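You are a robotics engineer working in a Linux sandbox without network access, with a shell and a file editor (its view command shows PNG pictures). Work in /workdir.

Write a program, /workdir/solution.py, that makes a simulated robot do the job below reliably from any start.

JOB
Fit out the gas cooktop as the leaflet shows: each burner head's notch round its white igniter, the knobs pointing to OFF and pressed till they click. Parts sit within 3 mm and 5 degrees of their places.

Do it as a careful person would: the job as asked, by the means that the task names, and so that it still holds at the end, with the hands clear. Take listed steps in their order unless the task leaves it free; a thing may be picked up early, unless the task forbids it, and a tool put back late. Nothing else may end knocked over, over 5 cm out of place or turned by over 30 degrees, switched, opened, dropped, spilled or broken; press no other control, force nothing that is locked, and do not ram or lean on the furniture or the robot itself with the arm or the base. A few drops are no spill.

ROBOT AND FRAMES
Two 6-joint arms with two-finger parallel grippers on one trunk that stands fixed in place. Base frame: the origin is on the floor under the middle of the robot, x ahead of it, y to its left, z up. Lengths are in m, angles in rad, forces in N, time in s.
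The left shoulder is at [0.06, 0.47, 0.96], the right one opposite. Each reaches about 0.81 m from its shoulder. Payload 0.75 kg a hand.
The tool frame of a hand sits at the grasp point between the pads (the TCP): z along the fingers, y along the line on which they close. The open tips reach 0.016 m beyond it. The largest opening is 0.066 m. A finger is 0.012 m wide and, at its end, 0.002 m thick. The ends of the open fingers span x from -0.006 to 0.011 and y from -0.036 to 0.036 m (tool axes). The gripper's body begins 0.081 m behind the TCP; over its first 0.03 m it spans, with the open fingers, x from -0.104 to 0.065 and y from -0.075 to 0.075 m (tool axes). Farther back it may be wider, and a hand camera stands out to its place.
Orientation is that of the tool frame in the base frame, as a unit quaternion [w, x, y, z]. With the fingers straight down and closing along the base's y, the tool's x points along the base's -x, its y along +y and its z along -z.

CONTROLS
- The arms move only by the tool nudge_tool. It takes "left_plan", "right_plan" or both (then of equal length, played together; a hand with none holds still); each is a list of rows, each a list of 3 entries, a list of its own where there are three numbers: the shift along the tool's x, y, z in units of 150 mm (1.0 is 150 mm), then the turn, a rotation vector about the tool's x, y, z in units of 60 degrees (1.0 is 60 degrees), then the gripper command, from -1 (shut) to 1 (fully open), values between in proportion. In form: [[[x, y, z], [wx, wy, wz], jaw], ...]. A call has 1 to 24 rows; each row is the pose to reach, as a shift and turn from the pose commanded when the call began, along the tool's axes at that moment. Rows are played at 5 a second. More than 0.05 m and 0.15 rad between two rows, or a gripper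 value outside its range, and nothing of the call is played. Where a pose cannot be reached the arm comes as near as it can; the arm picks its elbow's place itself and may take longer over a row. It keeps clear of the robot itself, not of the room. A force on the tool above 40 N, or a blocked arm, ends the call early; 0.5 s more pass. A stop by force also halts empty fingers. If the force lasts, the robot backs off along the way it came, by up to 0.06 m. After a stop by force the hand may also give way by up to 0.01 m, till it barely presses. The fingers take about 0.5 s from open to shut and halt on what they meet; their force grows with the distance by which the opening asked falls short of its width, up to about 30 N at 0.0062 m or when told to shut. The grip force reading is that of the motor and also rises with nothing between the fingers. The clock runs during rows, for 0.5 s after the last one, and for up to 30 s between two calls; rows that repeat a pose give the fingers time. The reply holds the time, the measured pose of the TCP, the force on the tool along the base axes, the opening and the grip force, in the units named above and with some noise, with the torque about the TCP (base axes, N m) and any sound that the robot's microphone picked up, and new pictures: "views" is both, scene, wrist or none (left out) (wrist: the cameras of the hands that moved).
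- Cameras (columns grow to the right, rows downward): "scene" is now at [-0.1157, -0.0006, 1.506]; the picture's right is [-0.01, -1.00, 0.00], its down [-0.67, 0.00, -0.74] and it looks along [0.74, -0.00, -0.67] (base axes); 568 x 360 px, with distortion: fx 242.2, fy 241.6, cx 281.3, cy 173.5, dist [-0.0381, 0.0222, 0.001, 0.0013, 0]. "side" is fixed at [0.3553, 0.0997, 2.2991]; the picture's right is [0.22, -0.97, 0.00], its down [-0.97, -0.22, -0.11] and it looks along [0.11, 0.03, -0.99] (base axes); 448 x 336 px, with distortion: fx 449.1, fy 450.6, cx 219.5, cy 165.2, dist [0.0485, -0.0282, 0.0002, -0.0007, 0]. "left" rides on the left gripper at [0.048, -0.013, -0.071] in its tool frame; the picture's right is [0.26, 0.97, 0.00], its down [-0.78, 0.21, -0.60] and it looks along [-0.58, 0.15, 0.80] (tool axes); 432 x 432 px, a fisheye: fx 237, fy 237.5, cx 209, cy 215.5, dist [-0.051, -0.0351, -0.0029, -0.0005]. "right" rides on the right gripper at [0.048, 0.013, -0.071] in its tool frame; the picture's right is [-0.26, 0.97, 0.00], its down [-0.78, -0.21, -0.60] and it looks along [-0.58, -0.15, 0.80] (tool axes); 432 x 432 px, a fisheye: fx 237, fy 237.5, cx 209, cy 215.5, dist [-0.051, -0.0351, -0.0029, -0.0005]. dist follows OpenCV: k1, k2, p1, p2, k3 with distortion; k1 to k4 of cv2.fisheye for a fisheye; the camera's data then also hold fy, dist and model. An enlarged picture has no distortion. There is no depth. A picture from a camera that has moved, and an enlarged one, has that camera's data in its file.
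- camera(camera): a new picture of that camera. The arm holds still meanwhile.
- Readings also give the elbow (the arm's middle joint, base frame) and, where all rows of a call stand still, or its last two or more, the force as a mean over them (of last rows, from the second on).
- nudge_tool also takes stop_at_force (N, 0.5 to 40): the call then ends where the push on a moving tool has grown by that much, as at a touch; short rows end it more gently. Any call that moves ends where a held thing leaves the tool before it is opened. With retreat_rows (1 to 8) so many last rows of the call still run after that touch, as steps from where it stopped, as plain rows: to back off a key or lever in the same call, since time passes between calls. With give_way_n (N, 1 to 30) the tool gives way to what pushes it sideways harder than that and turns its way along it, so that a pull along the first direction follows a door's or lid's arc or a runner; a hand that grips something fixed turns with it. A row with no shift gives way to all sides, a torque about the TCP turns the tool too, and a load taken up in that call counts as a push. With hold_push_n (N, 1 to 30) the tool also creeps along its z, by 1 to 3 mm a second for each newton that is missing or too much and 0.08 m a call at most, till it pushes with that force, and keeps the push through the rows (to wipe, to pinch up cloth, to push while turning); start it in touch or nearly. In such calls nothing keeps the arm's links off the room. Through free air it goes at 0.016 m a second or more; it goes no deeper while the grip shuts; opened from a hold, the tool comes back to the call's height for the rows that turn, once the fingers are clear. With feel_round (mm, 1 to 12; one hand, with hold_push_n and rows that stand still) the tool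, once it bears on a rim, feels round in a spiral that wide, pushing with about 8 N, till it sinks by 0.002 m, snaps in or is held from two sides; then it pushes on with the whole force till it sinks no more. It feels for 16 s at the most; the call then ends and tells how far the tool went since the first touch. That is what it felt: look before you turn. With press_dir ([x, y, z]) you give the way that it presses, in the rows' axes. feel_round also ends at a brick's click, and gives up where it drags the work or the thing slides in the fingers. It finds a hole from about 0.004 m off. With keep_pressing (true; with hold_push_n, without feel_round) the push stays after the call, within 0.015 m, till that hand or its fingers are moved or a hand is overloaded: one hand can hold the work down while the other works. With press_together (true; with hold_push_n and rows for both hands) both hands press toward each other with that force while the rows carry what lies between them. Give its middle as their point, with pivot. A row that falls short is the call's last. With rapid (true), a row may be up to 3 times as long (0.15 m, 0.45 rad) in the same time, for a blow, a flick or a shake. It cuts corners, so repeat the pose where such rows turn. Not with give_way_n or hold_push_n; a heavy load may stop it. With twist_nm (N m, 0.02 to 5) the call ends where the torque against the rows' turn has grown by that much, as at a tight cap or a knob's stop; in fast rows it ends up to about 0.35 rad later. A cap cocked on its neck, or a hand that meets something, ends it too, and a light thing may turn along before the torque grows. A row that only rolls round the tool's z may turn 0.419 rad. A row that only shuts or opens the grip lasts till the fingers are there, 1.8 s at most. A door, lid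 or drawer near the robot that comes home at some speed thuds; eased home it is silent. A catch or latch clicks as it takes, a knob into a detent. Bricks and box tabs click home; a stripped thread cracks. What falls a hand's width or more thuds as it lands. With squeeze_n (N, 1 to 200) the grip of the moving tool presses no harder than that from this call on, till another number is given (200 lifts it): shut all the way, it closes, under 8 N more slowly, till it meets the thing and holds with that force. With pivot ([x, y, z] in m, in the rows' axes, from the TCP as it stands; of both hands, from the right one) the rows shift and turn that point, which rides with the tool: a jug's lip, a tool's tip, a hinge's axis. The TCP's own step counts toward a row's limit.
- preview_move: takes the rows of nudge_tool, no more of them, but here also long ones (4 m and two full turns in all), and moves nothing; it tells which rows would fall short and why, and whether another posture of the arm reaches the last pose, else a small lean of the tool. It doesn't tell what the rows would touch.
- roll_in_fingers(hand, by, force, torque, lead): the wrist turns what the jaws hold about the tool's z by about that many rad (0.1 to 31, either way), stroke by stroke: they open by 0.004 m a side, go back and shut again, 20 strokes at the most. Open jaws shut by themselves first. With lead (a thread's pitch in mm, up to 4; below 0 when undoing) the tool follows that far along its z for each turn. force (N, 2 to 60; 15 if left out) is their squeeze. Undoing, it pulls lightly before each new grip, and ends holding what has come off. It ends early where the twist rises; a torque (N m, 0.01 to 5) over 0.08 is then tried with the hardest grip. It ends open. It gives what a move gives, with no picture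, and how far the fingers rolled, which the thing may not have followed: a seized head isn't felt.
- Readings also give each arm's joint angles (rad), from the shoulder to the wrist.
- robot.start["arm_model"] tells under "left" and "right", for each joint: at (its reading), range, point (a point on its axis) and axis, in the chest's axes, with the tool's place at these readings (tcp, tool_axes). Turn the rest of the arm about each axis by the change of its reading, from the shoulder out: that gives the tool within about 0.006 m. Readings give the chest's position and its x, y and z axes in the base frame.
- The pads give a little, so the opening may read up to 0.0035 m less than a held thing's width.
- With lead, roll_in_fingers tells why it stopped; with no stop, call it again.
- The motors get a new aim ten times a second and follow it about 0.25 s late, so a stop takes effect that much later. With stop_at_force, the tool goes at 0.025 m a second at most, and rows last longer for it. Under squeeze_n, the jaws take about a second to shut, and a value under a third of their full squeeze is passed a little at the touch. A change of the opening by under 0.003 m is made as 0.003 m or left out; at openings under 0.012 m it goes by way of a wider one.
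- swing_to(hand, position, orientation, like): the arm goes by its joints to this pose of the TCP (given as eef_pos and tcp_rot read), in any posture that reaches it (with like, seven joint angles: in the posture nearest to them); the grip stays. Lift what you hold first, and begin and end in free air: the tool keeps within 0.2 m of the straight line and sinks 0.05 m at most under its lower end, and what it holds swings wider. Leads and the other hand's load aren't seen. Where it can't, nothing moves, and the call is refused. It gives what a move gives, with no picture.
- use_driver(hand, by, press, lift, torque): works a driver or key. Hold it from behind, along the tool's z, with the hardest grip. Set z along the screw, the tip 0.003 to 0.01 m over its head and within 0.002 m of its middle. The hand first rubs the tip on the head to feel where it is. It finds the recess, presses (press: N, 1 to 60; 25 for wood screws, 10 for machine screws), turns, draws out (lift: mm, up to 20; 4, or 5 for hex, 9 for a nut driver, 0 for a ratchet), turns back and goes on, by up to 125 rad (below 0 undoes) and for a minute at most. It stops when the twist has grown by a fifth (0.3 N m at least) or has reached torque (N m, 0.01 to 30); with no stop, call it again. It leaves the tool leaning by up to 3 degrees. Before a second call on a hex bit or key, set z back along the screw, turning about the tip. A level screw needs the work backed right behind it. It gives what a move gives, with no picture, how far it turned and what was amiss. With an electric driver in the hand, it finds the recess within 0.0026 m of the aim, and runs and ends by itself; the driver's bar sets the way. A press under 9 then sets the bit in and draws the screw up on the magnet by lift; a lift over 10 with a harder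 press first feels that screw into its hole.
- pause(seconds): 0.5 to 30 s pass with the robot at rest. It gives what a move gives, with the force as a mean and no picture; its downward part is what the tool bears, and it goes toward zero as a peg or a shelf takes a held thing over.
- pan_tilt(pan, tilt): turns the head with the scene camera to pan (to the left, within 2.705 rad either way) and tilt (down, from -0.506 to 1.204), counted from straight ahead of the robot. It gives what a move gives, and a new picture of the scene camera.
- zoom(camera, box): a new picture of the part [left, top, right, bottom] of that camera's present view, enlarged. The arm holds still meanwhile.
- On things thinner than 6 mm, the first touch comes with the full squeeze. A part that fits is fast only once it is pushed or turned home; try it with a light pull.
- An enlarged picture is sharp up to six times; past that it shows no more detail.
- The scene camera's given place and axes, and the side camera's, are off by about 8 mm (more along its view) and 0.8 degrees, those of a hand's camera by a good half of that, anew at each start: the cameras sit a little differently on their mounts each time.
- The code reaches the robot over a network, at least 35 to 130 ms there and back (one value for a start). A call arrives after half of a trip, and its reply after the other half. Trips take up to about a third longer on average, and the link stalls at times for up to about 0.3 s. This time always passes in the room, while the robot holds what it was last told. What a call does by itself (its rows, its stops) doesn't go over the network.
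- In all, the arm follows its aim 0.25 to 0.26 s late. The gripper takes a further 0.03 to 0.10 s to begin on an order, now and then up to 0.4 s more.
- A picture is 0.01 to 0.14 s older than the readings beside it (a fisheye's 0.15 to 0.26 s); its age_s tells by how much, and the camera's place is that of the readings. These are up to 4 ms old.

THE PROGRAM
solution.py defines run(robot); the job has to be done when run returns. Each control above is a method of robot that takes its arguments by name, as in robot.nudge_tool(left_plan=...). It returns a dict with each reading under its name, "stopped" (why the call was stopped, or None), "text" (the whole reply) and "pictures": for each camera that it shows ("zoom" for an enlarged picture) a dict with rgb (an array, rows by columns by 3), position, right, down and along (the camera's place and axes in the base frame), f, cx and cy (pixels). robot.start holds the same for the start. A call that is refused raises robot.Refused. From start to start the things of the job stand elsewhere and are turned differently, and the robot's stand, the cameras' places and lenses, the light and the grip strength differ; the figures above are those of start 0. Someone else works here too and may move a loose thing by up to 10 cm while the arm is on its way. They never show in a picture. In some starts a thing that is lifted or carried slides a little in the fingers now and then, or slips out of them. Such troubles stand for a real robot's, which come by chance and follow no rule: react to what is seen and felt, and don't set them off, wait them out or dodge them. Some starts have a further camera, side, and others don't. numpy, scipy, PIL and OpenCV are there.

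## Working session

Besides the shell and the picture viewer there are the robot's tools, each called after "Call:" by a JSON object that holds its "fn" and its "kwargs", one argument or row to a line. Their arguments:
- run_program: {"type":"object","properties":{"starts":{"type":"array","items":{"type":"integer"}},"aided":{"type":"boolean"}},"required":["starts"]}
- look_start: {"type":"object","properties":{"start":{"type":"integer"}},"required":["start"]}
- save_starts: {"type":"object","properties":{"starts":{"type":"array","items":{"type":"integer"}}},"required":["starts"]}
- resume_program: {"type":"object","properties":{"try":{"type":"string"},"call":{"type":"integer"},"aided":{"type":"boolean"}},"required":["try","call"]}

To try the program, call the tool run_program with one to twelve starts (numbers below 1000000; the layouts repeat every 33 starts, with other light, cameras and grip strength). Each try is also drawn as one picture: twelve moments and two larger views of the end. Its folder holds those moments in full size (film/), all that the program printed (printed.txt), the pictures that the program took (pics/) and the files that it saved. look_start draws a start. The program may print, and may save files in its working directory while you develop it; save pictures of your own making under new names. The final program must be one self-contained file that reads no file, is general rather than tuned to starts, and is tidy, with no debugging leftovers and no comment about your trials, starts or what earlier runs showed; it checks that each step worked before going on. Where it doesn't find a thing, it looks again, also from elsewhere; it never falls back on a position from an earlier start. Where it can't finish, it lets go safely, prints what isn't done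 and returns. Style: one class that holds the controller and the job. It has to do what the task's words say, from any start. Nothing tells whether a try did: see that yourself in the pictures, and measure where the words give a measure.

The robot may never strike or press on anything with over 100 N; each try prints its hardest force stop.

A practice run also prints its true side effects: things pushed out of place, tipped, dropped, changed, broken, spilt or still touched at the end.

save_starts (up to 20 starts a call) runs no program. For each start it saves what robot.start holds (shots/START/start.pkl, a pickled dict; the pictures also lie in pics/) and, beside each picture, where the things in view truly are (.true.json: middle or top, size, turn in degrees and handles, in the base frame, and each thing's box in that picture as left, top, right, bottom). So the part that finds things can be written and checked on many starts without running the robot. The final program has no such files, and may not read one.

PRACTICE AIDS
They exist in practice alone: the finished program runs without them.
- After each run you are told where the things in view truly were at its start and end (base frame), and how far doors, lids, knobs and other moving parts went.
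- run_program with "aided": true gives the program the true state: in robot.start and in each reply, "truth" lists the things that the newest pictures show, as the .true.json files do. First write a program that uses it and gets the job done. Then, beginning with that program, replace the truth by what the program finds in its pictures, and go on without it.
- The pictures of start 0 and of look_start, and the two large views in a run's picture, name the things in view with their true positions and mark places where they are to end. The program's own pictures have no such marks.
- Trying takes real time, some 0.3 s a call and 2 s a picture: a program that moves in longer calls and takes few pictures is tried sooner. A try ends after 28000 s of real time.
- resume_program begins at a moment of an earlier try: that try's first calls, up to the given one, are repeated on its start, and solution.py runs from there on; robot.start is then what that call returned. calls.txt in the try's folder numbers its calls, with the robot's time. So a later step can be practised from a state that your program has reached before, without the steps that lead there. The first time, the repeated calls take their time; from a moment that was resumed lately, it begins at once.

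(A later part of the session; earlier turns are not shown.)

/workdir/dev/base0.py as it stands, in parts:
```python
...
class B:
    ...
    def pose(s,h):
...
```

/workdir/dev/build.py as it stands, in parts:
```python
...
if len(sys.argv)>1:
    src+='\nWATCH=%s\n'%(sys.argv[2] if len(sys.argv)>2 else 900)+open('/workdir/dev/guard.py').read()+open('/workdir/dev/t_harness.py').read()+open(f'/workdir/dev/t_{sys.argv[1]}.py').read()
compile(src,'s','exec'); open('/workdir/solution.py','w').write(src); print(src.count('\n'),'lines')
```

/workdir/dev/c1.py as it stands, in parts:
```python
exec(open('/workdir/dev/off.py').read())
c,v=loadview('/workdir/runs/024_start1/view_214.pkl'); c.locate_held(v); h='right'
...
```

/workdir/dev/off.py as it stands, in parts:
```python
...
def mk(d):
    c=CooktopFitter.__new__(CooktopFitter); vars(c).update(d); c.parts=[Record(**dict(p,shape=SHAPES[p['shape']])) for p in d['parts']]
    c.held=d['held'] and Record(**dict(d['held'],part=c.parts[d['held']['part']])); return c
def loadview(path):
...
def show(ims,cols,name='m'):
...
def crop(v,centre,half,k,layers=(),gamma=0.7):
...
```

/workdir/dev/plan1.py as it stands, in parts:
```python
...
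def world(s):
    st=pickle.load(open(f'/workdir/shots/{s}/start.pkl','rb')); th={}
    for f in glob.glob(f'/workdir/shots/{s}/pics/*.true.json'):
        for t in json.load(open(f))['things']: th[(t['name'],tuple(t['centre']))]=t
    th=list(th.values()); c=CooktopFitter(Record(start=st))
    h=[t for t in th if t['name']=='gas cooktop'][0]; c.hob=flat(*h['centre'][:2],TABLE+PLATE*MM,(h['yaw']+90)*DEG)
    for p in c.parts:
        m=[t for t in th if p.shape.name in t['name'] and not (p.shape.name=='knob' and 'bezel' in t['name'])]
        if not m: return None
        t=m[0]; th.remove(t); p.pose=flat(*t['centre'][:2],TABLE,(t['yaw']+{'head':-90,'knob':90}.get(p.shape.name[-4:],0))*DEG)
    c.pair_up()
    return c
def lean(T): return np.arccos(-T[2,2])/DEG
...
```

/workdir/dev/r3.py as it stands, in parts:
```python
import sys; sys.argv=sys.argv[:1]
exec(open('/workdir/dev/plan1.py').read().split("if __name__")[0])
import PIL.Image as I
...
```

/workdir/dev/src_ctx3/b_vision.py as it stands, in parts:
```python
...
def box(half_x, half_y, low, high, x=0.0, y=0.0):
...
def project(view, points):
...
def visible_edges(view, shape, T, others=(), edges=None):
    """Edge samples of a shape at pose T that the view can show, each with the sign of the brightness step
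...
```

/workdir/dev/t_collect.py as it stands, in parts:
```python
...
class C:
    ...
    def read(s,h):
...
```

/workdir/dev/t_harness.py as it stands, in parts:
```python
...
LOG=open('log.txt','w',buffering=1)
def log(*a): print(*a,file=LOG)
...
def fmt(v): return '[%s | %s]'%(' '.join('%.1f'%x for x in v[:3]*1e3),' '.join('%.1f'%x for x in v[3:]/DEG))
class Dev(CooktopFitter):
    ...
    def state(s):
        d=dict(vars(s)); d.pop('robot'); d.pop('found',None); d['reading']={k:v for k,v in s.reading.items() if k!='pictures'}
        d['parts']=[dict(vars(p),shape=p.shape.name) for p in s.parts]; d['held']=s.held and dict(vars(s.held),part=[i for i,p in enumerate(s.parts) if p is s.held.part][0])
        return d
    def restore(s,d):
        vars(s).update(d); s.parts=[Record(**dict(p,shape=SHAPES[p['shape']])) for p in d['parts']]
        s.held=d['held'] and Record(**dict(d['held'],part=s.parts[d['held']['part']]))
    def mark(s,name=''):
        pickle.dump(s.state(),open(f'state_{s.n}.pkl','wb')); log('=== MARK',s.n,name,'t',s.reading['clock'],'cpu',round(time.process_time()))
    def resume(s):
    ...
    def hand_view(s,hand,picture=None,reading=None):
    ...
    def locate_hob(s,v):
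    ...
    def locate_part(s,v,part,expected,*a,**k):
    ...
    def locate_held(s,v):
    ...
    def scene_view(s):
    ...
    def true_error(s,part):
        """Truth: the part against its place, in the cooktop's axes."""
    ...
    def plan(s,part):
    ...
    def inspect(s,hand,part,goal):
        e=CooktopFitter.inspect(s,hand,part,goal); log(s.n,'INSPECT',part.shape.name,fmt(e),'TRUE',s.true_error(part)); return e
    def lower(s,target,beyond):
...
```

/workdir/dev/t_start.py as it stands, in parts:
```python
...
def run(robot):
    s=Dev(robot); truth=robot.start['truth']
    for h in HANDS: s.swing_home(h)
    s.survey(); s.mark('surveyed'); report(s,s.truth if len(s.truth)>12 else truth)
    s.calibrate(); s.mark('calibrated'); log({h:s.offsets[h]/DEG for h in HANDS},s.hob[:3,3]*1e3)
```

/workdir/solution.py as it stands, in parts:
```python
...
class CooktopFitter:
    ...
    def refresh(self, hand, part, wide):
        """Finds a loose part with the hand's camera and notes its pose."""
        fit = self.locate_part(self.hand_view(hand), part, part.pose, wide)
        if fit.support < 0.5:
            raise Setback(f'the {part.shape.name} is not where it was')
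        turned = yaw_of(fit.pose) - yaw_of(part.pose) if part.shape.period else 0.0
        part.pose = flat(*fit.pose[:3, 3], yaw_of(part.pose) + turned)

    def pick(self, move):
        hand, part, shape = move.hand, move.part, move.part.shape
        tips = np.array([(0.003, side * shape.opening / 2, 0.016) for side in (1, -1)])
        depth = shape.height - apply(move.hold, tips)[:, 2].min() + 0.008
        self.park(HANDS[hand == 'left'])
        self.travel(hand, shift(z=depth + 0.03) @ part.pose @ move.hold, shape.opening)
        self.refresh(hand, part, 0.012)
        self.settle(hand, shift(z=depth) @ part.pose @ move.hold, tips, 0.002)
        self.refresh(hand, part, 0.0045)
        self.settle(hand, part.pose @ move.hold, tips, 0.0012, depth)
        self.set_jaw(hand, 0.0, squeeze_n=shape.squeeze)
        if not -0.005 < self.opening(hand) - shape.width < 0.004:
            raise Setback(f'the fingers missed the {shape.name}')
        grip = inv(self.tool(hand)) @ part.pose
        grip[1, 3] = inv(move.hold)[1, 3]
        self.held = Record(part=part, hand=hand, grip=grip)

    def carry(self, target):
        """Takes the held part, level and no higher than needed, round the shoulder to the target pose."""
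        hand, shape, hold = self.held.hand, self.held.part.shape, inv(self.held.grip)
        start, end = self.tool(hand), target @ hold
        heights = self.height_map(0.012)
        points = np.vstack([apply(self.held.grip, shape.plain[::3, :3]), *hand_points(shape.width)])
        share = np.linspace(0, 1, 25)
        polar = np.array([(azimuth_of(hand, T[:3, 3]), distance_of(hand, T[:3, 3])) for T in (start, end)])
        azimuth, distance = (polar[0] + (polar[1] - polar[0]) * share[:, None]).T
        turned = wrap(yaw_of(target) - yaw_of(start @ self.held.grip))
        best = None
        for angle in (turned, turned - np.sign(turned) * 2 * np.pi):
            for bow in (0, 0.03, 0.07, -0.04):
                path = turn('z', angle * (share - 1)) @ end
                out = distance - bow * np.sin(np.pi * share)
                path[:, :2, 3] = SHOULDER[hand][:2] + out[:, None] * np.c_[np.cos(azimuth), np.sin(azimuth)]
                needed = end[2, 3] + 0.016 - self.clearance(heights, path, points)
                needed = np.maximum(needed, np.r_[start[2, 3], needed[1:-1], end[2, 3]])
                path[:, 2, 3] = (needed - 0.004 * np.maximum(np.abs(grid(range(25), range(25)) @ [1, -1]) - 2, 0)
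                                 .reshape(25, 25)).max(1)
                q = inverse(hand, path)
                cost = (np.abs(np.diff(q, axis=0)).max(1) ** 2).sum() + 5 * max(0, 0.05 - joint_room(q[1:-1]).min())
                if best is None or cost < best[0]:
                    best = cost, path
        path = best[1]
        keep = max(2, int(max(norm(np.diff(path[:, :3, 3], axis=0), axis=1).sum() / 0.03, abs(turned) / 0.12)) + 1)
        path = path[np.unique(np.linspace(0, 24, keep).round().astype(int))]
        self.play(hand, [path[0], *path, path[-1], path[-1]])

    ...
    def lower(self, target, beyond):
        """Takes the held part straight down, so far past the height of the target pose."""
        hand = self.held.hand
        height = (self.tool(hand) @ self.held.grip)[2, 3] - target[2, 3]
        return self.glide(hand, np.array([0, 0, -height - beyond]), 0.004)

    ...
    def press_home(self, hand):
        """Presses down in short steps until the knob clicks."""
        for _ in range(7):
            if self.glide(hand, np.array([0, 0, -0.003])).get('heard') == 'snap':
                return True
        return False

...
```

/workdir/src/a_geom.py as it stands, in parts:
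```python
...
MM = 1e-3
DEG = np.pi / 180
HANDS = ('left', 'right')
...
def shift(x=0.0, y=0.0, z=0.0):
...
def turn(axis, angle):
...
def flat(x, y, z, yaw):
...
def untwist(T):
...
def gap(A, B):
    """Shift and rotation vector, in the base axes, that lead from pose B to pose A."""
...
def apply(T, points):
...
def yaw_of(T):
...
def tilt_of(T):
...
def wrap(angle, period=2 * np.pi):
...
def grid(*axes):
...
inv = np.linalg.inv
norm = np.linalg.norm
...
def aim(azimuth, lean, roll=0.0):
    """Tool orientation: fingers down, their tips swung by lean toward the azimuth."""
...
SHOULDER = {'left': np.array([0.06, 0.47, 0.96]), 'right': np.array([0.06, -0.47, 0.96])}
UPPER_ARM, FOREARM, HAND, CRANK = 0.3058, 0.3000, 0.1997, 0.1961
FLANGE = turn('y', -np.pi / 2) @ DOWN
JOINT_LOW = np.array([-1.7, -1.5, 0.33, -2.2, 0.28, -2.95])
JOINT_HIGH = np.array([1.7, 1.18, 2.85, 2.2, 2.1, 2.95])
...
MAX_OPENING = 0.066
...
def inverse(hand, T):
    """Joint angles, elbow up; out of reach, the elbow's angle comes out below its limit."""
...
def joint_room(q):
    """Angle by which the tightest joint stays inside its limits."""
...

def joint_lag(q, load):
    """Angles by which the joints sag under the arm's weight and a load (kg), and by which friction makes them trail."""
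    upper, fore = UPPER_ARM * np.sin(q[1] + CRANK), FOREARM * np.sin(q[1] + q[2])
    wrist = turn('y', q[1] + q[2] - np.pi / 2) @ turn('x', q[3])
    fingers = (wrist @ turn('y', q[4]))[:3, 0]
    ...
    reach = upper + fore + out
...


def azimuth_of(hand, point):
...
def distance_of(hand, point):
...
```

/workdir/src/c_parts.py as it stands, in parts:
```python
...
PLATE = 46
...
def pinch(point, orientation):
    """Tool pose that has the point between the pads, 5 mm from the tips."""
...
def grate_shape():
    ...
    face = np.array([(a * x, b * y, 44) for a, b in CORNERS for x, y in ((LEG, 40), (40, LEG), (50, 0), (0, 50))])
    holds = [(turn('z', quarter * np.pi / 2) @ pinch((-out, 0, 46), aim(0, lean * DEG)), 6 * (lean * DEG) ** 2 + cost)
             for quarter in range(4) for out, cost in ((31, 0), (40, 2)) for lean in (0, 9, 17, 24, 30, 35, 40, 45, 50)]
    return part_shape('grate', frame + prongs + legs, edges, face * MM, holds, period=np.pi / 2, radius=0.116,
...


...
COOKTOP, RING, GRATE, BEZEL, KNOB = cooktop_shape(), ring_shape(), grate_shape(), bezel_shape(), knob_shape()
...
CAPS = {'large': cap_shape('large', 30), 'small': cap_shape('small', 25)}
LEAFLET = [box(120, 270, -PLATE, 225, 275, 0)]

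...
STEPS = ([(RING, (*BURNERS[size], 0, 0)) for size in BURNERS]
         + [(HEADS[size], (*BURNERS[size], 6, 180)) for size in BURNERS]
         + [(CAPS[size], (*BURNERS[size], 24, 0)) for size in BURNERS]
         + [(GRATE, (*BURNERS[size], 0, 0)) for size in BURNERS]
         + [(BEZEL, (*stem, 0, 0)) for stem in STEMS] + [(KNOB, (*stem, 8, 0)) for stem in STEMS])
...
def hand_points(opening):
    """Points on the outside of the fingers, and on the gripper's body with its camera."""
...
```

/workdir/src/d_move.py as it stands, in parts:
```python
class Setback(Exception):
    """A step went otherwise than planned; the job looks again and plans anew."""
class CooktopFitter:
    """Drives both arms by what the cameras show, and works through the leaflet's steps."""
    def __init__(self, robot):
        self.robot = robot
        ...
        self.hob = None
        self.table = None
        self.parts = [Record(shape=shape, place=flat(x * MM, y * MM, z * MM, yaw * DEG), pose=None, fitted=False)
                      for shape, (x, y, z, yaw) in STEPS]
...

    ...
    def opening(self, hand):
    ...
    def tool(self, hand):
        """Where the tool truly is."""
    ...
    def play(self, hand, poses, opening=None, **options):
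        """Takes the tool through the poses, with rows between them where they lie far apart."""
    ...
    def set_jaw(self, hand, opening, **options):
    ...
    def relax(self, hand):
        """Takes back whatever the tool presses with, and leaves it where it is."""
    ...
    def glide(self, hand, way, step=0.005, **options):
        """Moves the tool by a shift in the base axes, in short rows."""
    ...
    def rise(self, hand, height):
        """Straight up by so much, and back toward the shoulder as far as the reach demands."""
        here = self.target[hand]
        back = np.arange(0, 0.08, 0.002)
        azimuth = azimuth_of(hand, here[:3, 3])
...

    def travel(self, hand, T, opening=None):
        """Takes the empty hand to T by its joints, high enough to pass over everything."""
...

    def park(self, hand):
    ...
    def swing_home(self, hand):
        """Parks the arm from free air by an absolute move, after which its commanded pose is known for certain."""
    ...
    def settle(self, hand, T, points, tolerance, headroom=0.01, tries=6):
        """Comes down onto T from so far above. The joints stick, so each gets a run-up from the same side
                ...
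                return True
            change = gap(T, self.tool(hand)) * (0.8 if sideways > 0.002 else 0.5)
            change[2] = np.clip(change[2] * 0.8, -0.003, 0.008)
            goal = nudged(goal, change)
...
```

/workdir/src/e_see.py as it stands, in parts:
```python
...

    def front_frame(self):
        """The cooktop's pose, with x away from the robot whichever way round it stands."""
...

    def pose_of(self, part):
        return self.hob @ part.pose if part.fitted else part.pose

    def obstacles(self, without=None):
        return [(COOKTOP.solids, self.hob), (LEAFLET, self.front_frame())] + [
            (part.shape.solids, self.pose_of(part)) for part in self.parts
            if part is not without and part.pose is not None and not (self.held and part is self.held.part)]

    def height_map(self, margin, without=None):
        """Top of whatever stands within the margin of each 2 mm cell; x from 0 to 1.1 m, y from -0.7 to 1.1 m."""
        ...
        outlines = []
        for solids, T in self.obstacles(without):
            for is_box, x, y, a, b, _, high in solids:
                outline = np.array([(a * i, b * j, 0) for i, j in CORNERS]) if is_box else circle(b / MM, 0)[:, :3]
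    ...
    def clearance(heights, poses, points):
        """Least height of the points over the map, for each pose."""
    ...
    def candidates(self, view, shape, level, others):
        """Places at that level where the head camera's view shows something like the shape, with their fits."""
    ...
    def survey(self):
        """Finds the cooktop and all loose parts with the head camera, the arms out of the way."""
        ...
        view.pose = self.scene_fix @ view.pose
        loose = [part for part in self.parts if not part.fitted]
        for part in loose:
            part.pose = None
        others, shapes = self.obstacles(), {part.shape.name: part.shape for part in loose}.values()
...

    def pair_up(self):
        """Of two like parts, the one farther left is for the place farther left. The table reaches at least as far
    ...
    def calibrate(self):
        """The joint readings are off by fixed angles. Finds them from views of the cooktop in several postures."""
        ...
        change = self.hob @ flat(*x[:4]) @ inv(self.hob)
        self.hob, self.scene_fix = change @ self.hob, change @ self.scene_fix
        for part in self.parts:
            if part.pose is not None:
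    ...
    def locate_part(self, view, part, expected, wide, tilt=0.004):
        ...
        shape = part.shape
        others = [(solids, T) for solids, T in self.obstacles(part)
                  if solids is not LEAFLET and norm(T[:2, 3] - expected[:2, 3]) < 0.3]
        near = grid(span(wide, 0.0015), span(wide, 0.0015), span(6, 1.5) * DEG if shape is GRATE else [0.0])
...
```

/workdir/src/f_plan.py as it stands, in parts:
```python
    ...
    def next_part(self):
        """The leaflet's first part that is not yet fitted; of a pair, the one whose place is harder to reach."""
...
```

```bash
cd /workdir
python3 - <<'E'
def sub(f,a,b,n=1):
    s=open(f).read(); assert a in s,(f,a); open(f,'w').write(s.replace(a,b) if n==0 else s.replace(a,b,n))
f='src/a_geom.py'
sub(f,"[-1.7, -1.5, 0.33,","[-1.7, -1.5, 0.42,")
sub(f,"def joint_lag(",'''def within_reach(hand, T):
    """The poses, drawn toward the shoulder as far as needed to leave the elbow a little bent."""
    w = T[..., :3, 3] - HAND * T[..., :3, 2] - SHOULDER[hand]
    out = np.hypot(w[..., 0], w[..., 1])
    share = np.minimum(np.sqrt(0.603 ** 2 - w[..., 2] ** 2) / out - 1, 0)
    return shift(w[..., 0] * share, w[..., 1] * share) @ T


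def joint_lag(''')
f='src/c_parts.py'
sub(f,"LEAFLET = [box(120, 270, -PLATE, 225, 275, 0)]","LEAFLET = [box(60, 250, -PLATE, top, front + 60, 15) for front, top in ((165, 5), (190, 60), (220, 130), (255, 220))]")
sub(f,'''pinch((-out, 0, 46), aim(0, lean * DEG)), 6 * (lean * DEG) ** 2 + cost)
             for quarter in range(4) for out, cost in ((31, 0), (40, 2)) for lean in''','''pinch((-29, 0, 46), aim(0, lean * DEG)), 6 * (lean * DEG) ** 2)
             for quarter in range(4) for lean in''')
f='src/d_move.py'
s=open(f).read(); a=s.index("        here = self.target[hand]\n        back"); b=s.index("    def travel")
open(f,'w').write(s[:a]+"        self.glide(hand, gap(within_reach(hand, shift(z=height) @ self.target[hand]), self.target[hand])[:3], 0.012)\n\n"+s[b:])
sub(f,"tries=6","tries=10")
sub(f,"(0.8 if sideways > 0.002 else 0.5)","(0.8 if sideways > 0.003 else 1 / (2 + attempt / 2))")
sub(f,"change[2] = np.clip(change[2] * 0.8, -0.003, 0.008)","change[2] = np.clip(change[2], -0.003, 0.008)")
sub(f,"        self.table = None\n","        self.table = self.leaflet = None\n")
f='src/e_see.py'
s=open(f).read(); a=s.index("    def front_frame"); b=s.index("    def pose_of"); open(f,'w').write(s[:a]+s[b:])
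sub(f,'''        return [(COOKTOP.solids, self.hob), (LEAFLET, self.front_frame())] + [
            (part.shape.solids''','''        return [(COOKTOP.solids, self.hob)] + [
            (part.shape.solids''')
sub(f,"def height_map(self, margin, without=None):","def height_map(self, margin, without=None, leaflet=True):")
sub(f,"for solids, T in self.obstacles(without):\n            for is_box","for solids, T in self.obstacles(without) + [(LEAFLET, self.leaflet)] * leaflet:\n            for is_box")
sub(f,'''self.obstacles(part)
                  if solids is not LEAFLET and norm(''','''self.obstacles(part) if norm(''')
s=open(f).read(); a=s.index("        loose = [part for part in self.parts if not part.fitted]\n        for part in loose:\n            part.pose = None"); b=s.index("    def pair_up")
open(f,'w').write(s[:a]+'''        if self.leaflet is None:
            self.leaflet = flat(*upright[:3, 3], 0)
        loose = [part for part in self.parts if not part.fitted]
        for part in loose:
            part.pose = None
        for ground in (level - PLATE * MM, level):
            shapes, others = {part.shape.name: part.shape for part in loose if part.pose is None}, self.obstacles()
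            fits = [fit for shape in shapes.values() for fit in self.candidates(view, shape, ground, others)]
            for fit in sorted(fits, key=lambda fit: -fit.score):
                taken = any(part.pose is not None and norm(part.pose[:2, 3] - fit.pose[:2, 3])
                            < 0.9 * min(max(part.shape.radius, fit.shape.radius), 0.03) + 0.01 for part in loose)
                free = [part for part in loose if part.shape is fit.shape and part.pose is None]
                if free and not taken and fit.score > 0.7:
                    free[0].pose = fit.pose
        self.pair_up()

'''+s[b:])
sub(f,"        self.hob, self.scene_fix = change @ self.hob, change @ self.scene_fix\n","        self.hob, self.scene_fix, self.leaflet = change @ self.hob, change @ self.scene_fix, change @ self.leaflet\n")
E
cat > src/g_handle.py <<'E'

    # ------------------------------------------------------------ handling

    def refresh(self, hand, part, wide):
        """Finds a loose part with the hand's camera and notes its pose; tells how far that has changed."""
        before, askew = part.pose, tilt_of(part.pose) > 1.5 * DEG
        fit = self.locate_part(self.hand_view(hand), part, before, wide, 0.1 if askew else 0.004)
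        if fit.support < 0.5:
            raise Setback(f'the {part.shape.name} is not where it was')
        part.pose = fit.pose if askew else flat(*fit.pose[:3, 3], yaw_of(fit.pose))
        if not part.shape.period:
            part.pose = part.pose @ turn('z', yaw_of(inv(part.pose) @ before))
        return gap(part.pose, before)

    def pick(self, move):
        """Takes the part; gives up before touching it if it lies otherwise than the move was planned for."""
        hand, part, shape = move.hand, move.part, move.part.shape
        tips = np.array([(0.003, side * shape.opening / 2, 0.016) for side in (1, -1)])
        depth = shape.height - apply(move.hold, tips)[:, 2].min() + 0.008
        self.park(HANDS[hand == 'left'])
        self.travel(hand, within_reach(hand, shift(z=depth + 0.03) @ part.pose @ move.hold), shape.opening)
        change = self.refresh(hand, part, 0.012)
        if norm(change[:3]) > 0.009 or norm(change[3:]) > 8 * DEG:
            return False
        self.settle(hand, shift(z=depth) @ part.pose @ move.hold, tips, 0.002)
        self.refresh(hand, part, 0.0045)
        self.settle(hand, part.pose @ move.hold, tips, 0.0012, depth)
        self.set_jaw(hand, 0.0, squeeze_n=shape.squeeze)
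        if not -0.005 < self.opening(hand) - shape.width < 0.004:
            raise Setback(f'the fingers missed the {shape.name}')
        grip = inv(self.tool(hand)) @ part.pose
        grip[1, 3] = inv(move.hold)[1, 3]
        self.held = Record(part=part, hand=hand, grip=grip)
        self.rise(hand, 0.02 + (shape.clear if part.pose[2, 3] > self.hob[2, 3] - 0.01 else 0))
        return True

    def load_pose(self):
        return self.tool(self.held.hand) @ self.held.grip

    def look_at_load(self, with_hob=False):
        view = self.hand_view(self.held.hand)
        if self.locate_held(view).support < 0.3:
            raise Setback(f'the {self.held.part.shape.name} does not show in the fingers')
        if with_hob:
            self.locate_hob(view)

    def carry(self, target):
        """Takes the held part, level and no higher than needed, round the shoulder to the target pose."""
        hand, shape = self.held.hand, self.held.part.shape
        start, end = self.tool(hand), target @ inv(self.held.grip)
        heights, with_leaflet = self.height_map(0.012, leaflet=False), self.height_map(0.012)
        points = np.vstack([apply(self.held.grip, shape.sole), *hand_points(shape.width)])
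        share, steps = np.linspace(0, 1, 25), np.abs(np.arange(25)[:, None] - np.arange(25))
        polar = np.array([(azimuth_of(hand, T[:3, 3]), distance_of(hand, T[:3, 3])) for T in (start, end)])
        azimuth, distance = (polar[0] + (polar[1] - polar[0]) * share[:, None]).T
        turned = wrap(yaw_of(target) - yaw_of(self.load_pose()))
        options = []
        for angle, bow in grid([turned, turned - np.sign(turned) * 2 * np.pi], [0, 0.03, 0.07, -0.04]):
            path = turn('z', angle * (share - 1)) @ end
            out = distance - bow * np.sin(np.pi * share)
            path[:, :2, 3] = SHOULDER[hand][:2] + out[:, None] * np.c_[np.cos(azimuth), np.sin(azimuth)]
            needed = np.r_[start[2, 3], end[2, 3] + 0.012 - self.clearance(heights, path[1:-1], points), end[2, 3]]
            path[:, 2, 3] = (needed - 0.008 * np.maximum(steps - 2, 0)).max(1)
            path = within_reach(hand, path)
            q = inverse(hand, path)
            options.append(((np.abs(np.diff(q, axis=0)).max(1) ** 2).sum() + 5 * max(0, 0.05 - joint_room(q[1:-1]).min())
                            + 0.05 * (self.clearance(with_leaflet, path, points) < 0).sum(), path))
        path = min(options, key=lambda option: option[0])[1]
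        length = max(norm(np.diff(path[:, :3, 3], axis=0), axis=1).sum() / 0.025, abs(turned) / 0.12)
        path = path[np.unique(np.linspace(0, 24, int(length) + 2).round().astype(int))]
        self.play(hand, [path[0], *path, path[-1], path[-1]])

    def hover(self, target, height, tolerance):
        """Settles the held part so far above a pose."""
        shape, grip = self.held.part.shape, self.held.grip
        self.settle(self.held.hand, shift(z=height) @ target @ inv(grip), apply(grip, shape.pegs), tolerance)

    def lower(self, target, beyond):
        """Takes the held part straight down, so far past the height of the target pose."""
        return self.glide(self.held.hand, np.array([0, 0, target[2, 3] - self.load_pose()[2, 3] - beyond]), 0.004)

    def let_go(self):
        hand, part = self.held.hand, self.held.part
        self.relax(hand)
        self.held, part.pose = None, self.load_pose()
        self.set_jaw(hand, part.shape.opening, squeeze_n=200)
        self.rise(hand, 0.035)
        self.set_jaw(hand, part.shape.opening)

    def put_down(self, target):
        part = self.held.part
        self.carry(shift(z=0.025) @ target)
        self.look_at_load()
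        self.hover(target, 0.012, 0.002)
        self.lower(target, 0.001)
        self.let_go()
        part.pose = target

    def press_home(self, hand):
        """Presses down in short steps until the knob clicks."""
        return any(self.glide(hand, np.array([0, 0, -0.003])).get('heard') == 'snap' for _ in range(7))

    def insert(self, goal):
        """Lowers the held part into its pose on the cooktop; tells whether it went in."""
        hand, shape = self.held.hand, self.held.part.shape
        self.hover(self.hob @ goal, shape.clear + 0.01, 0.002)
        self.look_at_load(True)
        toward = self.target[hand][:3, 2] * [1, 1, 0]
        hook = 0.003 * toward / norm(toward) if shape is RING else np.zeros(3)
        self.hover(shift(*-hook) @ self.hob @ goal, shape.depth + 0.004, 0.0007)
        reply = self.lower(self.hob @ goal, 0.001)
        if shape is RING:
            self.glide(hand, 1.6 * hook, 0.002)
        if shape is KNOB and self.load_pose()[2, 3] < (self.hob @ goal)[2, 3] + 0.008:
            return reply.get('heard') == 'snap' or self.press_home(hand)
        for _ in range(2):
            if self.load_pose()[2, 3] < (self.hob @ goal)[2, 3] + 0.0025:
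                return True
            self.relax(hand)
            self.lower(self.hob @ goal, 0.001)
        return self.load_pose()[2, 3] < (self.hob @ goal)[2, 3] + 0.0025

    def seat(self, target):
        hand, part, shape = self.held.hand, self.held.part, self.held.part.shape
        goal = inv(self.hob) @ target
        self.carry(shift(z=shape.clear + 0.015) @ target)
        for attempt in range(3):
            self.look_at_load(True)
            home = self.insert(goal)
            if home or attempt == 2:
                break
            self.relax(hand)
            self.rise(hand, shape.clear + 0.012)
            self.set_jaw(hand, 0.0)
        self.let_go()
        if self.inspect(hand, part, goal) and (home or shape is not KNOB):
            part.fitted, part.pose = True, goal

    def inspect(self, hand, part, goal):
        """Whether the hand's camera shows the part in its pose on the cooktop; notes where it is."""
        view = self.hand_view(hand)
        view.in_hand = [(part.shape.solids, self.hob @ goal)]
        hob = self.locate_hob(view).pose
        fit = self.locate_part(view, part, hob @ goal, 0.006, 0.1)
        if fit.support < 0.4:
            raise Setback(f'the {part.shape.name} does not show in its place')
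        part.pose = self.hob @ inv(hob) @ fit.pose
        self.error = error = untwist(inv(hob @ goal) @ fit.pose)
        return norm(error[:3]) < 0.003 and norm(error[3:5]) < 3 * DEG and abs(error[5]) < 3.5 * DEG
E
cat > src/h_job.py <<'E'

    # ------------------------------------------------------------ the job

    def still_holding(self):
        hand, shape = self.held.hand, self.held.part.shape
        self.set_jaw(hand, 0.0)
        return self.opening(hand) > shape.width - 0.005 and self.locate_held(self.hand_view(hand)).support > 0.3

    def start_over(self):
        """Puts back what is in the fingers, takes both arms out of the way and looks at everything anew."""
        if self.held and self.still_holding():
            self.rise(self.held.hand, 0.03)
            self.put_down(self.held.part.pose)
        self.held = None
        for hand in HANDS:
            if not self.parked[hand]:
                self.set_jaw(hand, min(self.opening(hand) + 0.016, MAX_OPENING), squeeze_n=200)
                self.rise(hand, 0.06)
                self.swing_home(hand)
        self.survey()

    def work_on(self, part):
        if part.pose is None:
            raise Setback(f'the {part.shape.name} is not to be seen')
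        move = self.plan(part)
        if np.isinf(move.cost):
            raise Setback(f'the {part.shape.name} is out of reach')
        if self.pick(move):
            self.look_at_load()
            (self.seat if move.final else self.put_down)(move.target)
E
python3 - <<'E'
s=open('/workdir/dev/t_harness.py').read()
s=s.replace("""        e=CooktopFitter.inspect(s,hand,part,goal); log(s.n,'INSPECT',part.shape.name,fmt(e),'TRUE',s.true_error(part)); return e""","""        e=CooktopFitter.inspect(s,hand,part,goal); log(s.n,'INSPECT',part.shape.name,'ok' if e else 'BAD',fmt(s.error),'TRUE',s.true_error(part)); return e
    def insert(s,goal):
        e=CooktopFitter.insert(s,goal); log(s.n,'INSERT',s.held.part.shape.name,e,'TRUE',s.true_error(s.held.part)); return e""")
s=s.replace("d.pop('found',None); ","")
s=s.replace("        vars(s).update(d); s.parts=","        vars(s).update(d); s.leaflet=d['leaflet'] if 'leaflet' in d else flat(*s.hob[:3,3],0); s.parts=")
s=s.replace("for p in d['parts']]\n        s.held=","for p in d['parts']]\n        for p,(_,(x,y,z,yaw)) in zip(s.parts,STEPS): p.place=flat(x*MM,y*MM,z*MM,yaw*DEG)\n        s.held=")
open('/workdir/dev/t_harness.py','w').write(s)
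s=open('/workdir/dev/off.py').read()
s=s.replace("    c.held=d['held']","    c.leaflet=d['leaflet'] if 'leaflet' in d else flat(*c.hob[:3,3],0)\n    c.held=d['held']")
open('/workdir/dev/off.py','w').write(s)
s=open('/workdir/dev/plan1.py').read()
s=s.replace("    c.pair_up()\n","    c.pair_up(); c.leaflet=flat(*c.hob[:3,3],0)\n")
open('/workdir/dev/plan1.py','w').write(s)
E
cat > dev/t_b.py <<'E'
def run(robot):
    s=Dev(robot); notes=[]
    try:
        if not s.resume():
            for h in HANDS: s.swing_home(h)
            s.survey(); s.calibrate(); s.mark('calibrated')
        setbacks=0
        for k in range(40):
            p=s.next_part()
            if p is None or setbacks>3: break
            try: s.work_on(p); s.mark(p.shape.name)
            except Setback as e:
                setbacks+=1; s.mark('setback'); log('SETBACK',e); notes.append('%d %s'%(s.n,str(e)[:50]))
                if 'is out of reach' in str(e): p.fitted=True; p.pose=inv(s.hob)@p.pose; setbacks-=1; continue
                s.start_over()
        for h in HANDS: s.park(h)
        s.scene_view()
        log('END',[s.true_error(p) for p in s.parts])
    except Exception as e: traceback.print_exc(file=LOG); notes.append('EXC '+repr(e)[:80])
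    print(sum(p.fitted for p in s.parts),notes)
E
cat > dev/c3.py <<'E'
exec(open('/workdir/dev/off.py').read())
import re
for r in sys.argv[1:]:
    for n,kind in re.findall(r'^(\d+)  (part \w+ burner cap|held)',open(f'/workdir/runs/{r}/log.txt').read(),re.M):
        c,v=loadview(f'/workdir/runs/{r}/view_{n}.pkl')
        if kind=='held':
            if 'cap' not in c.held.part.shape.name: continue
            g=c.held.grip; f=c.locate_held(v); print(r,n,'held',fmt(gap(inv(v.tool)@f.pose,g)),'%.2f %d tilt %.1f'%(f.support,f.count,tilt_of(f.pose)/DEG))
        else:
            p=[p for p in c.parts if p.shape.name in kind][0]
            if p.pose[2,3]>0.78:
                v.in_hand=[(p.shape.solids,p.pose)]; H=c.locate_hob(v).pose; G=H@flat(0.028,0.118*(1 if 'large' in kind else -1),0.024,0); f=c.locate_part(v,p,G,0.006,0.1); print(r,n,'seat',fmt(gap(f.pose,G)),'%.2f %d'%(f.support,f.count))
            else:
                f=c.locate_part(v,p,p.pose,0.012); print(r,n,'table',f.pose[:3,3]*1e3,'%.2f %d'%(f.support,f.count))
E
timeout 200 python3 dev/c3.py 024_start1 024_start2 024_start3; python3 dev/build.py b 3000
```

```text
024_start1 154 table [372.49 107.95 739.54] 0.73 48
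024_start1 156 table [371.87 108.   740.32] 0.69 45
024_start1 160 held [1.8 0.4 1.8 | -0.0 -0.6 -0.0] 0.73 38 tilt 0.4
024_start1 162 held [-1.1 -0.1 6.3 | -0.7 0.3 0.4] 0.70 36 tilt 1.1
024_start1 166 held [-0.2 -0.3 3.2 | 1.1 3.3 -0.6] 0.74 37 tilt 3.4
024_start1 175 seat [0.6 -0.5 0.4 | -0.6 0.5 -0.0] 0.97 65
024_start1 178 table [377.64 320.21 738.02] 0.85 55
024_start1 180 table [378.34 320.66 738.76] 0.94 62
024_start1 189 held [-1.6 0.7 3.1 | 1.2 2.5 -0.2] 0.83 44 tilt 3.1
024_start1 192 held [1.9 -0.5 1.5 | -0.2 1.1 0.0] 0.86 45 tilt 1.5
024_start1 194 held [0.2 0.1 2.2 | 0.4 3.8 0.1] 0.80 42 tilt 4.0
024_start1 203 seat [1.4 -0.2 -0.6 | -1.2 -0.3 0.0] 0.90 59
024_start2 134 table [ 285.18 -147.78  737.79] 0.76 50
024_start2 136 table [ 284.98 -146.89  739.47] 0.60 39
024_start2 140 held [3.1 0.5 -3.2 | -0.4 7.2 0.2] 0.63 31 tilt 7.4
024_start2 142 held [-0.6 2.0 2.4 | -2.1 2.9 1.1] 0.72 36 tilt 3.8
024_start2 144 held [3.8 -0.6 1.4 | -1.3 -5.9 0.5] 0.85 44 tilt 5.6
024_start2 156 seat [1.0 0.5 0.4 | 1.2 1.0 -0.0] 0.95 62
024_start2 158 table [341.39 319.02 736.83] 0.85 57
024_start2 160 table [341.55 319.4  737.28] 0.78 51
024_start3 132 table [375.37  50.85 737.77] 0.71 47
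024_start3 134 table [376.88  51.56 737.28] 0.68 44
024_start3 138 held [2.4 0.6 -0.9 | -0.3 0.2 0.2] 0.76 38 tilt 0.7
1352 lines
```

```bash
cd /workdir && cat > dev/c4.py <<'E'
exec(open('/workdir/dev/off.py').read())
ims=[]
for a in sys.argv[1:]:
    r,n=a.split(':'); c,v=loadview(f'/workdir/runs/{r}/view_{n}.pkl'); sh=c.held.part.shape; T0=v.tool@c.held.grip; f=c.locate_held(v)
    d=pickle.load(open(f'/workdir/runs/{r}/view_{n}.pkl','rb'))[2]
    t=min(d['truth'],key=lambda t:norm(np.array(t['centre'])-T0[:3,3])); print(a,'true tilt',t['tilt'],'fit %.1f'%(tilt_of(f.pose)/DEG),'%.2f'%f.support,(np.array(t['centre'])-apply(f.pose,np.array([[0,0,sh.height/2]]))[0])*1e3)
    ims.append(crop(v,project(v,T0[:3,3]+[0,0,0.01]),90,2.4,[(apply(f.pose,visible_edges(v,sh,f.pose)[:,:3]),(255,0,255))],gamma=0.6))
show(ims,4)
E
timeout 100 python3 dev/c4.py 024_start1:{160,162,166,189,194} 024_start2:{140,142,144}
```

```text
024_start1:160 true tilt 0 fit 0.4 0.73 [-5.22  0.68  0.38]
024_start1:162 true tilt 2 fit 1.1 0.70 [-8.74  6.57  2.65]
024_start1:166 true tilt 2 fit 3.4 0.74 [-7.49  4.84 -0.5 ]
024_start1:189 true tilt 1 fit 3.1 0.83 [-2.89  2.29  1.27]
024_start1:194 true tilt 3 fit 4.0 0.80 [-8.02  2.31  0.59]
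024_start2:140 true tilt 1 fit 7.4 0.63 [ 0.63  1.63 -2.07]
024_start2:142 true tilt 3 fit 3.8 0.72 [-2.1   0.27 -1.13]
024_start2:144 true tilt 1 fit 5.6 0.85 [ 1.51 -0.23  1.75]
```

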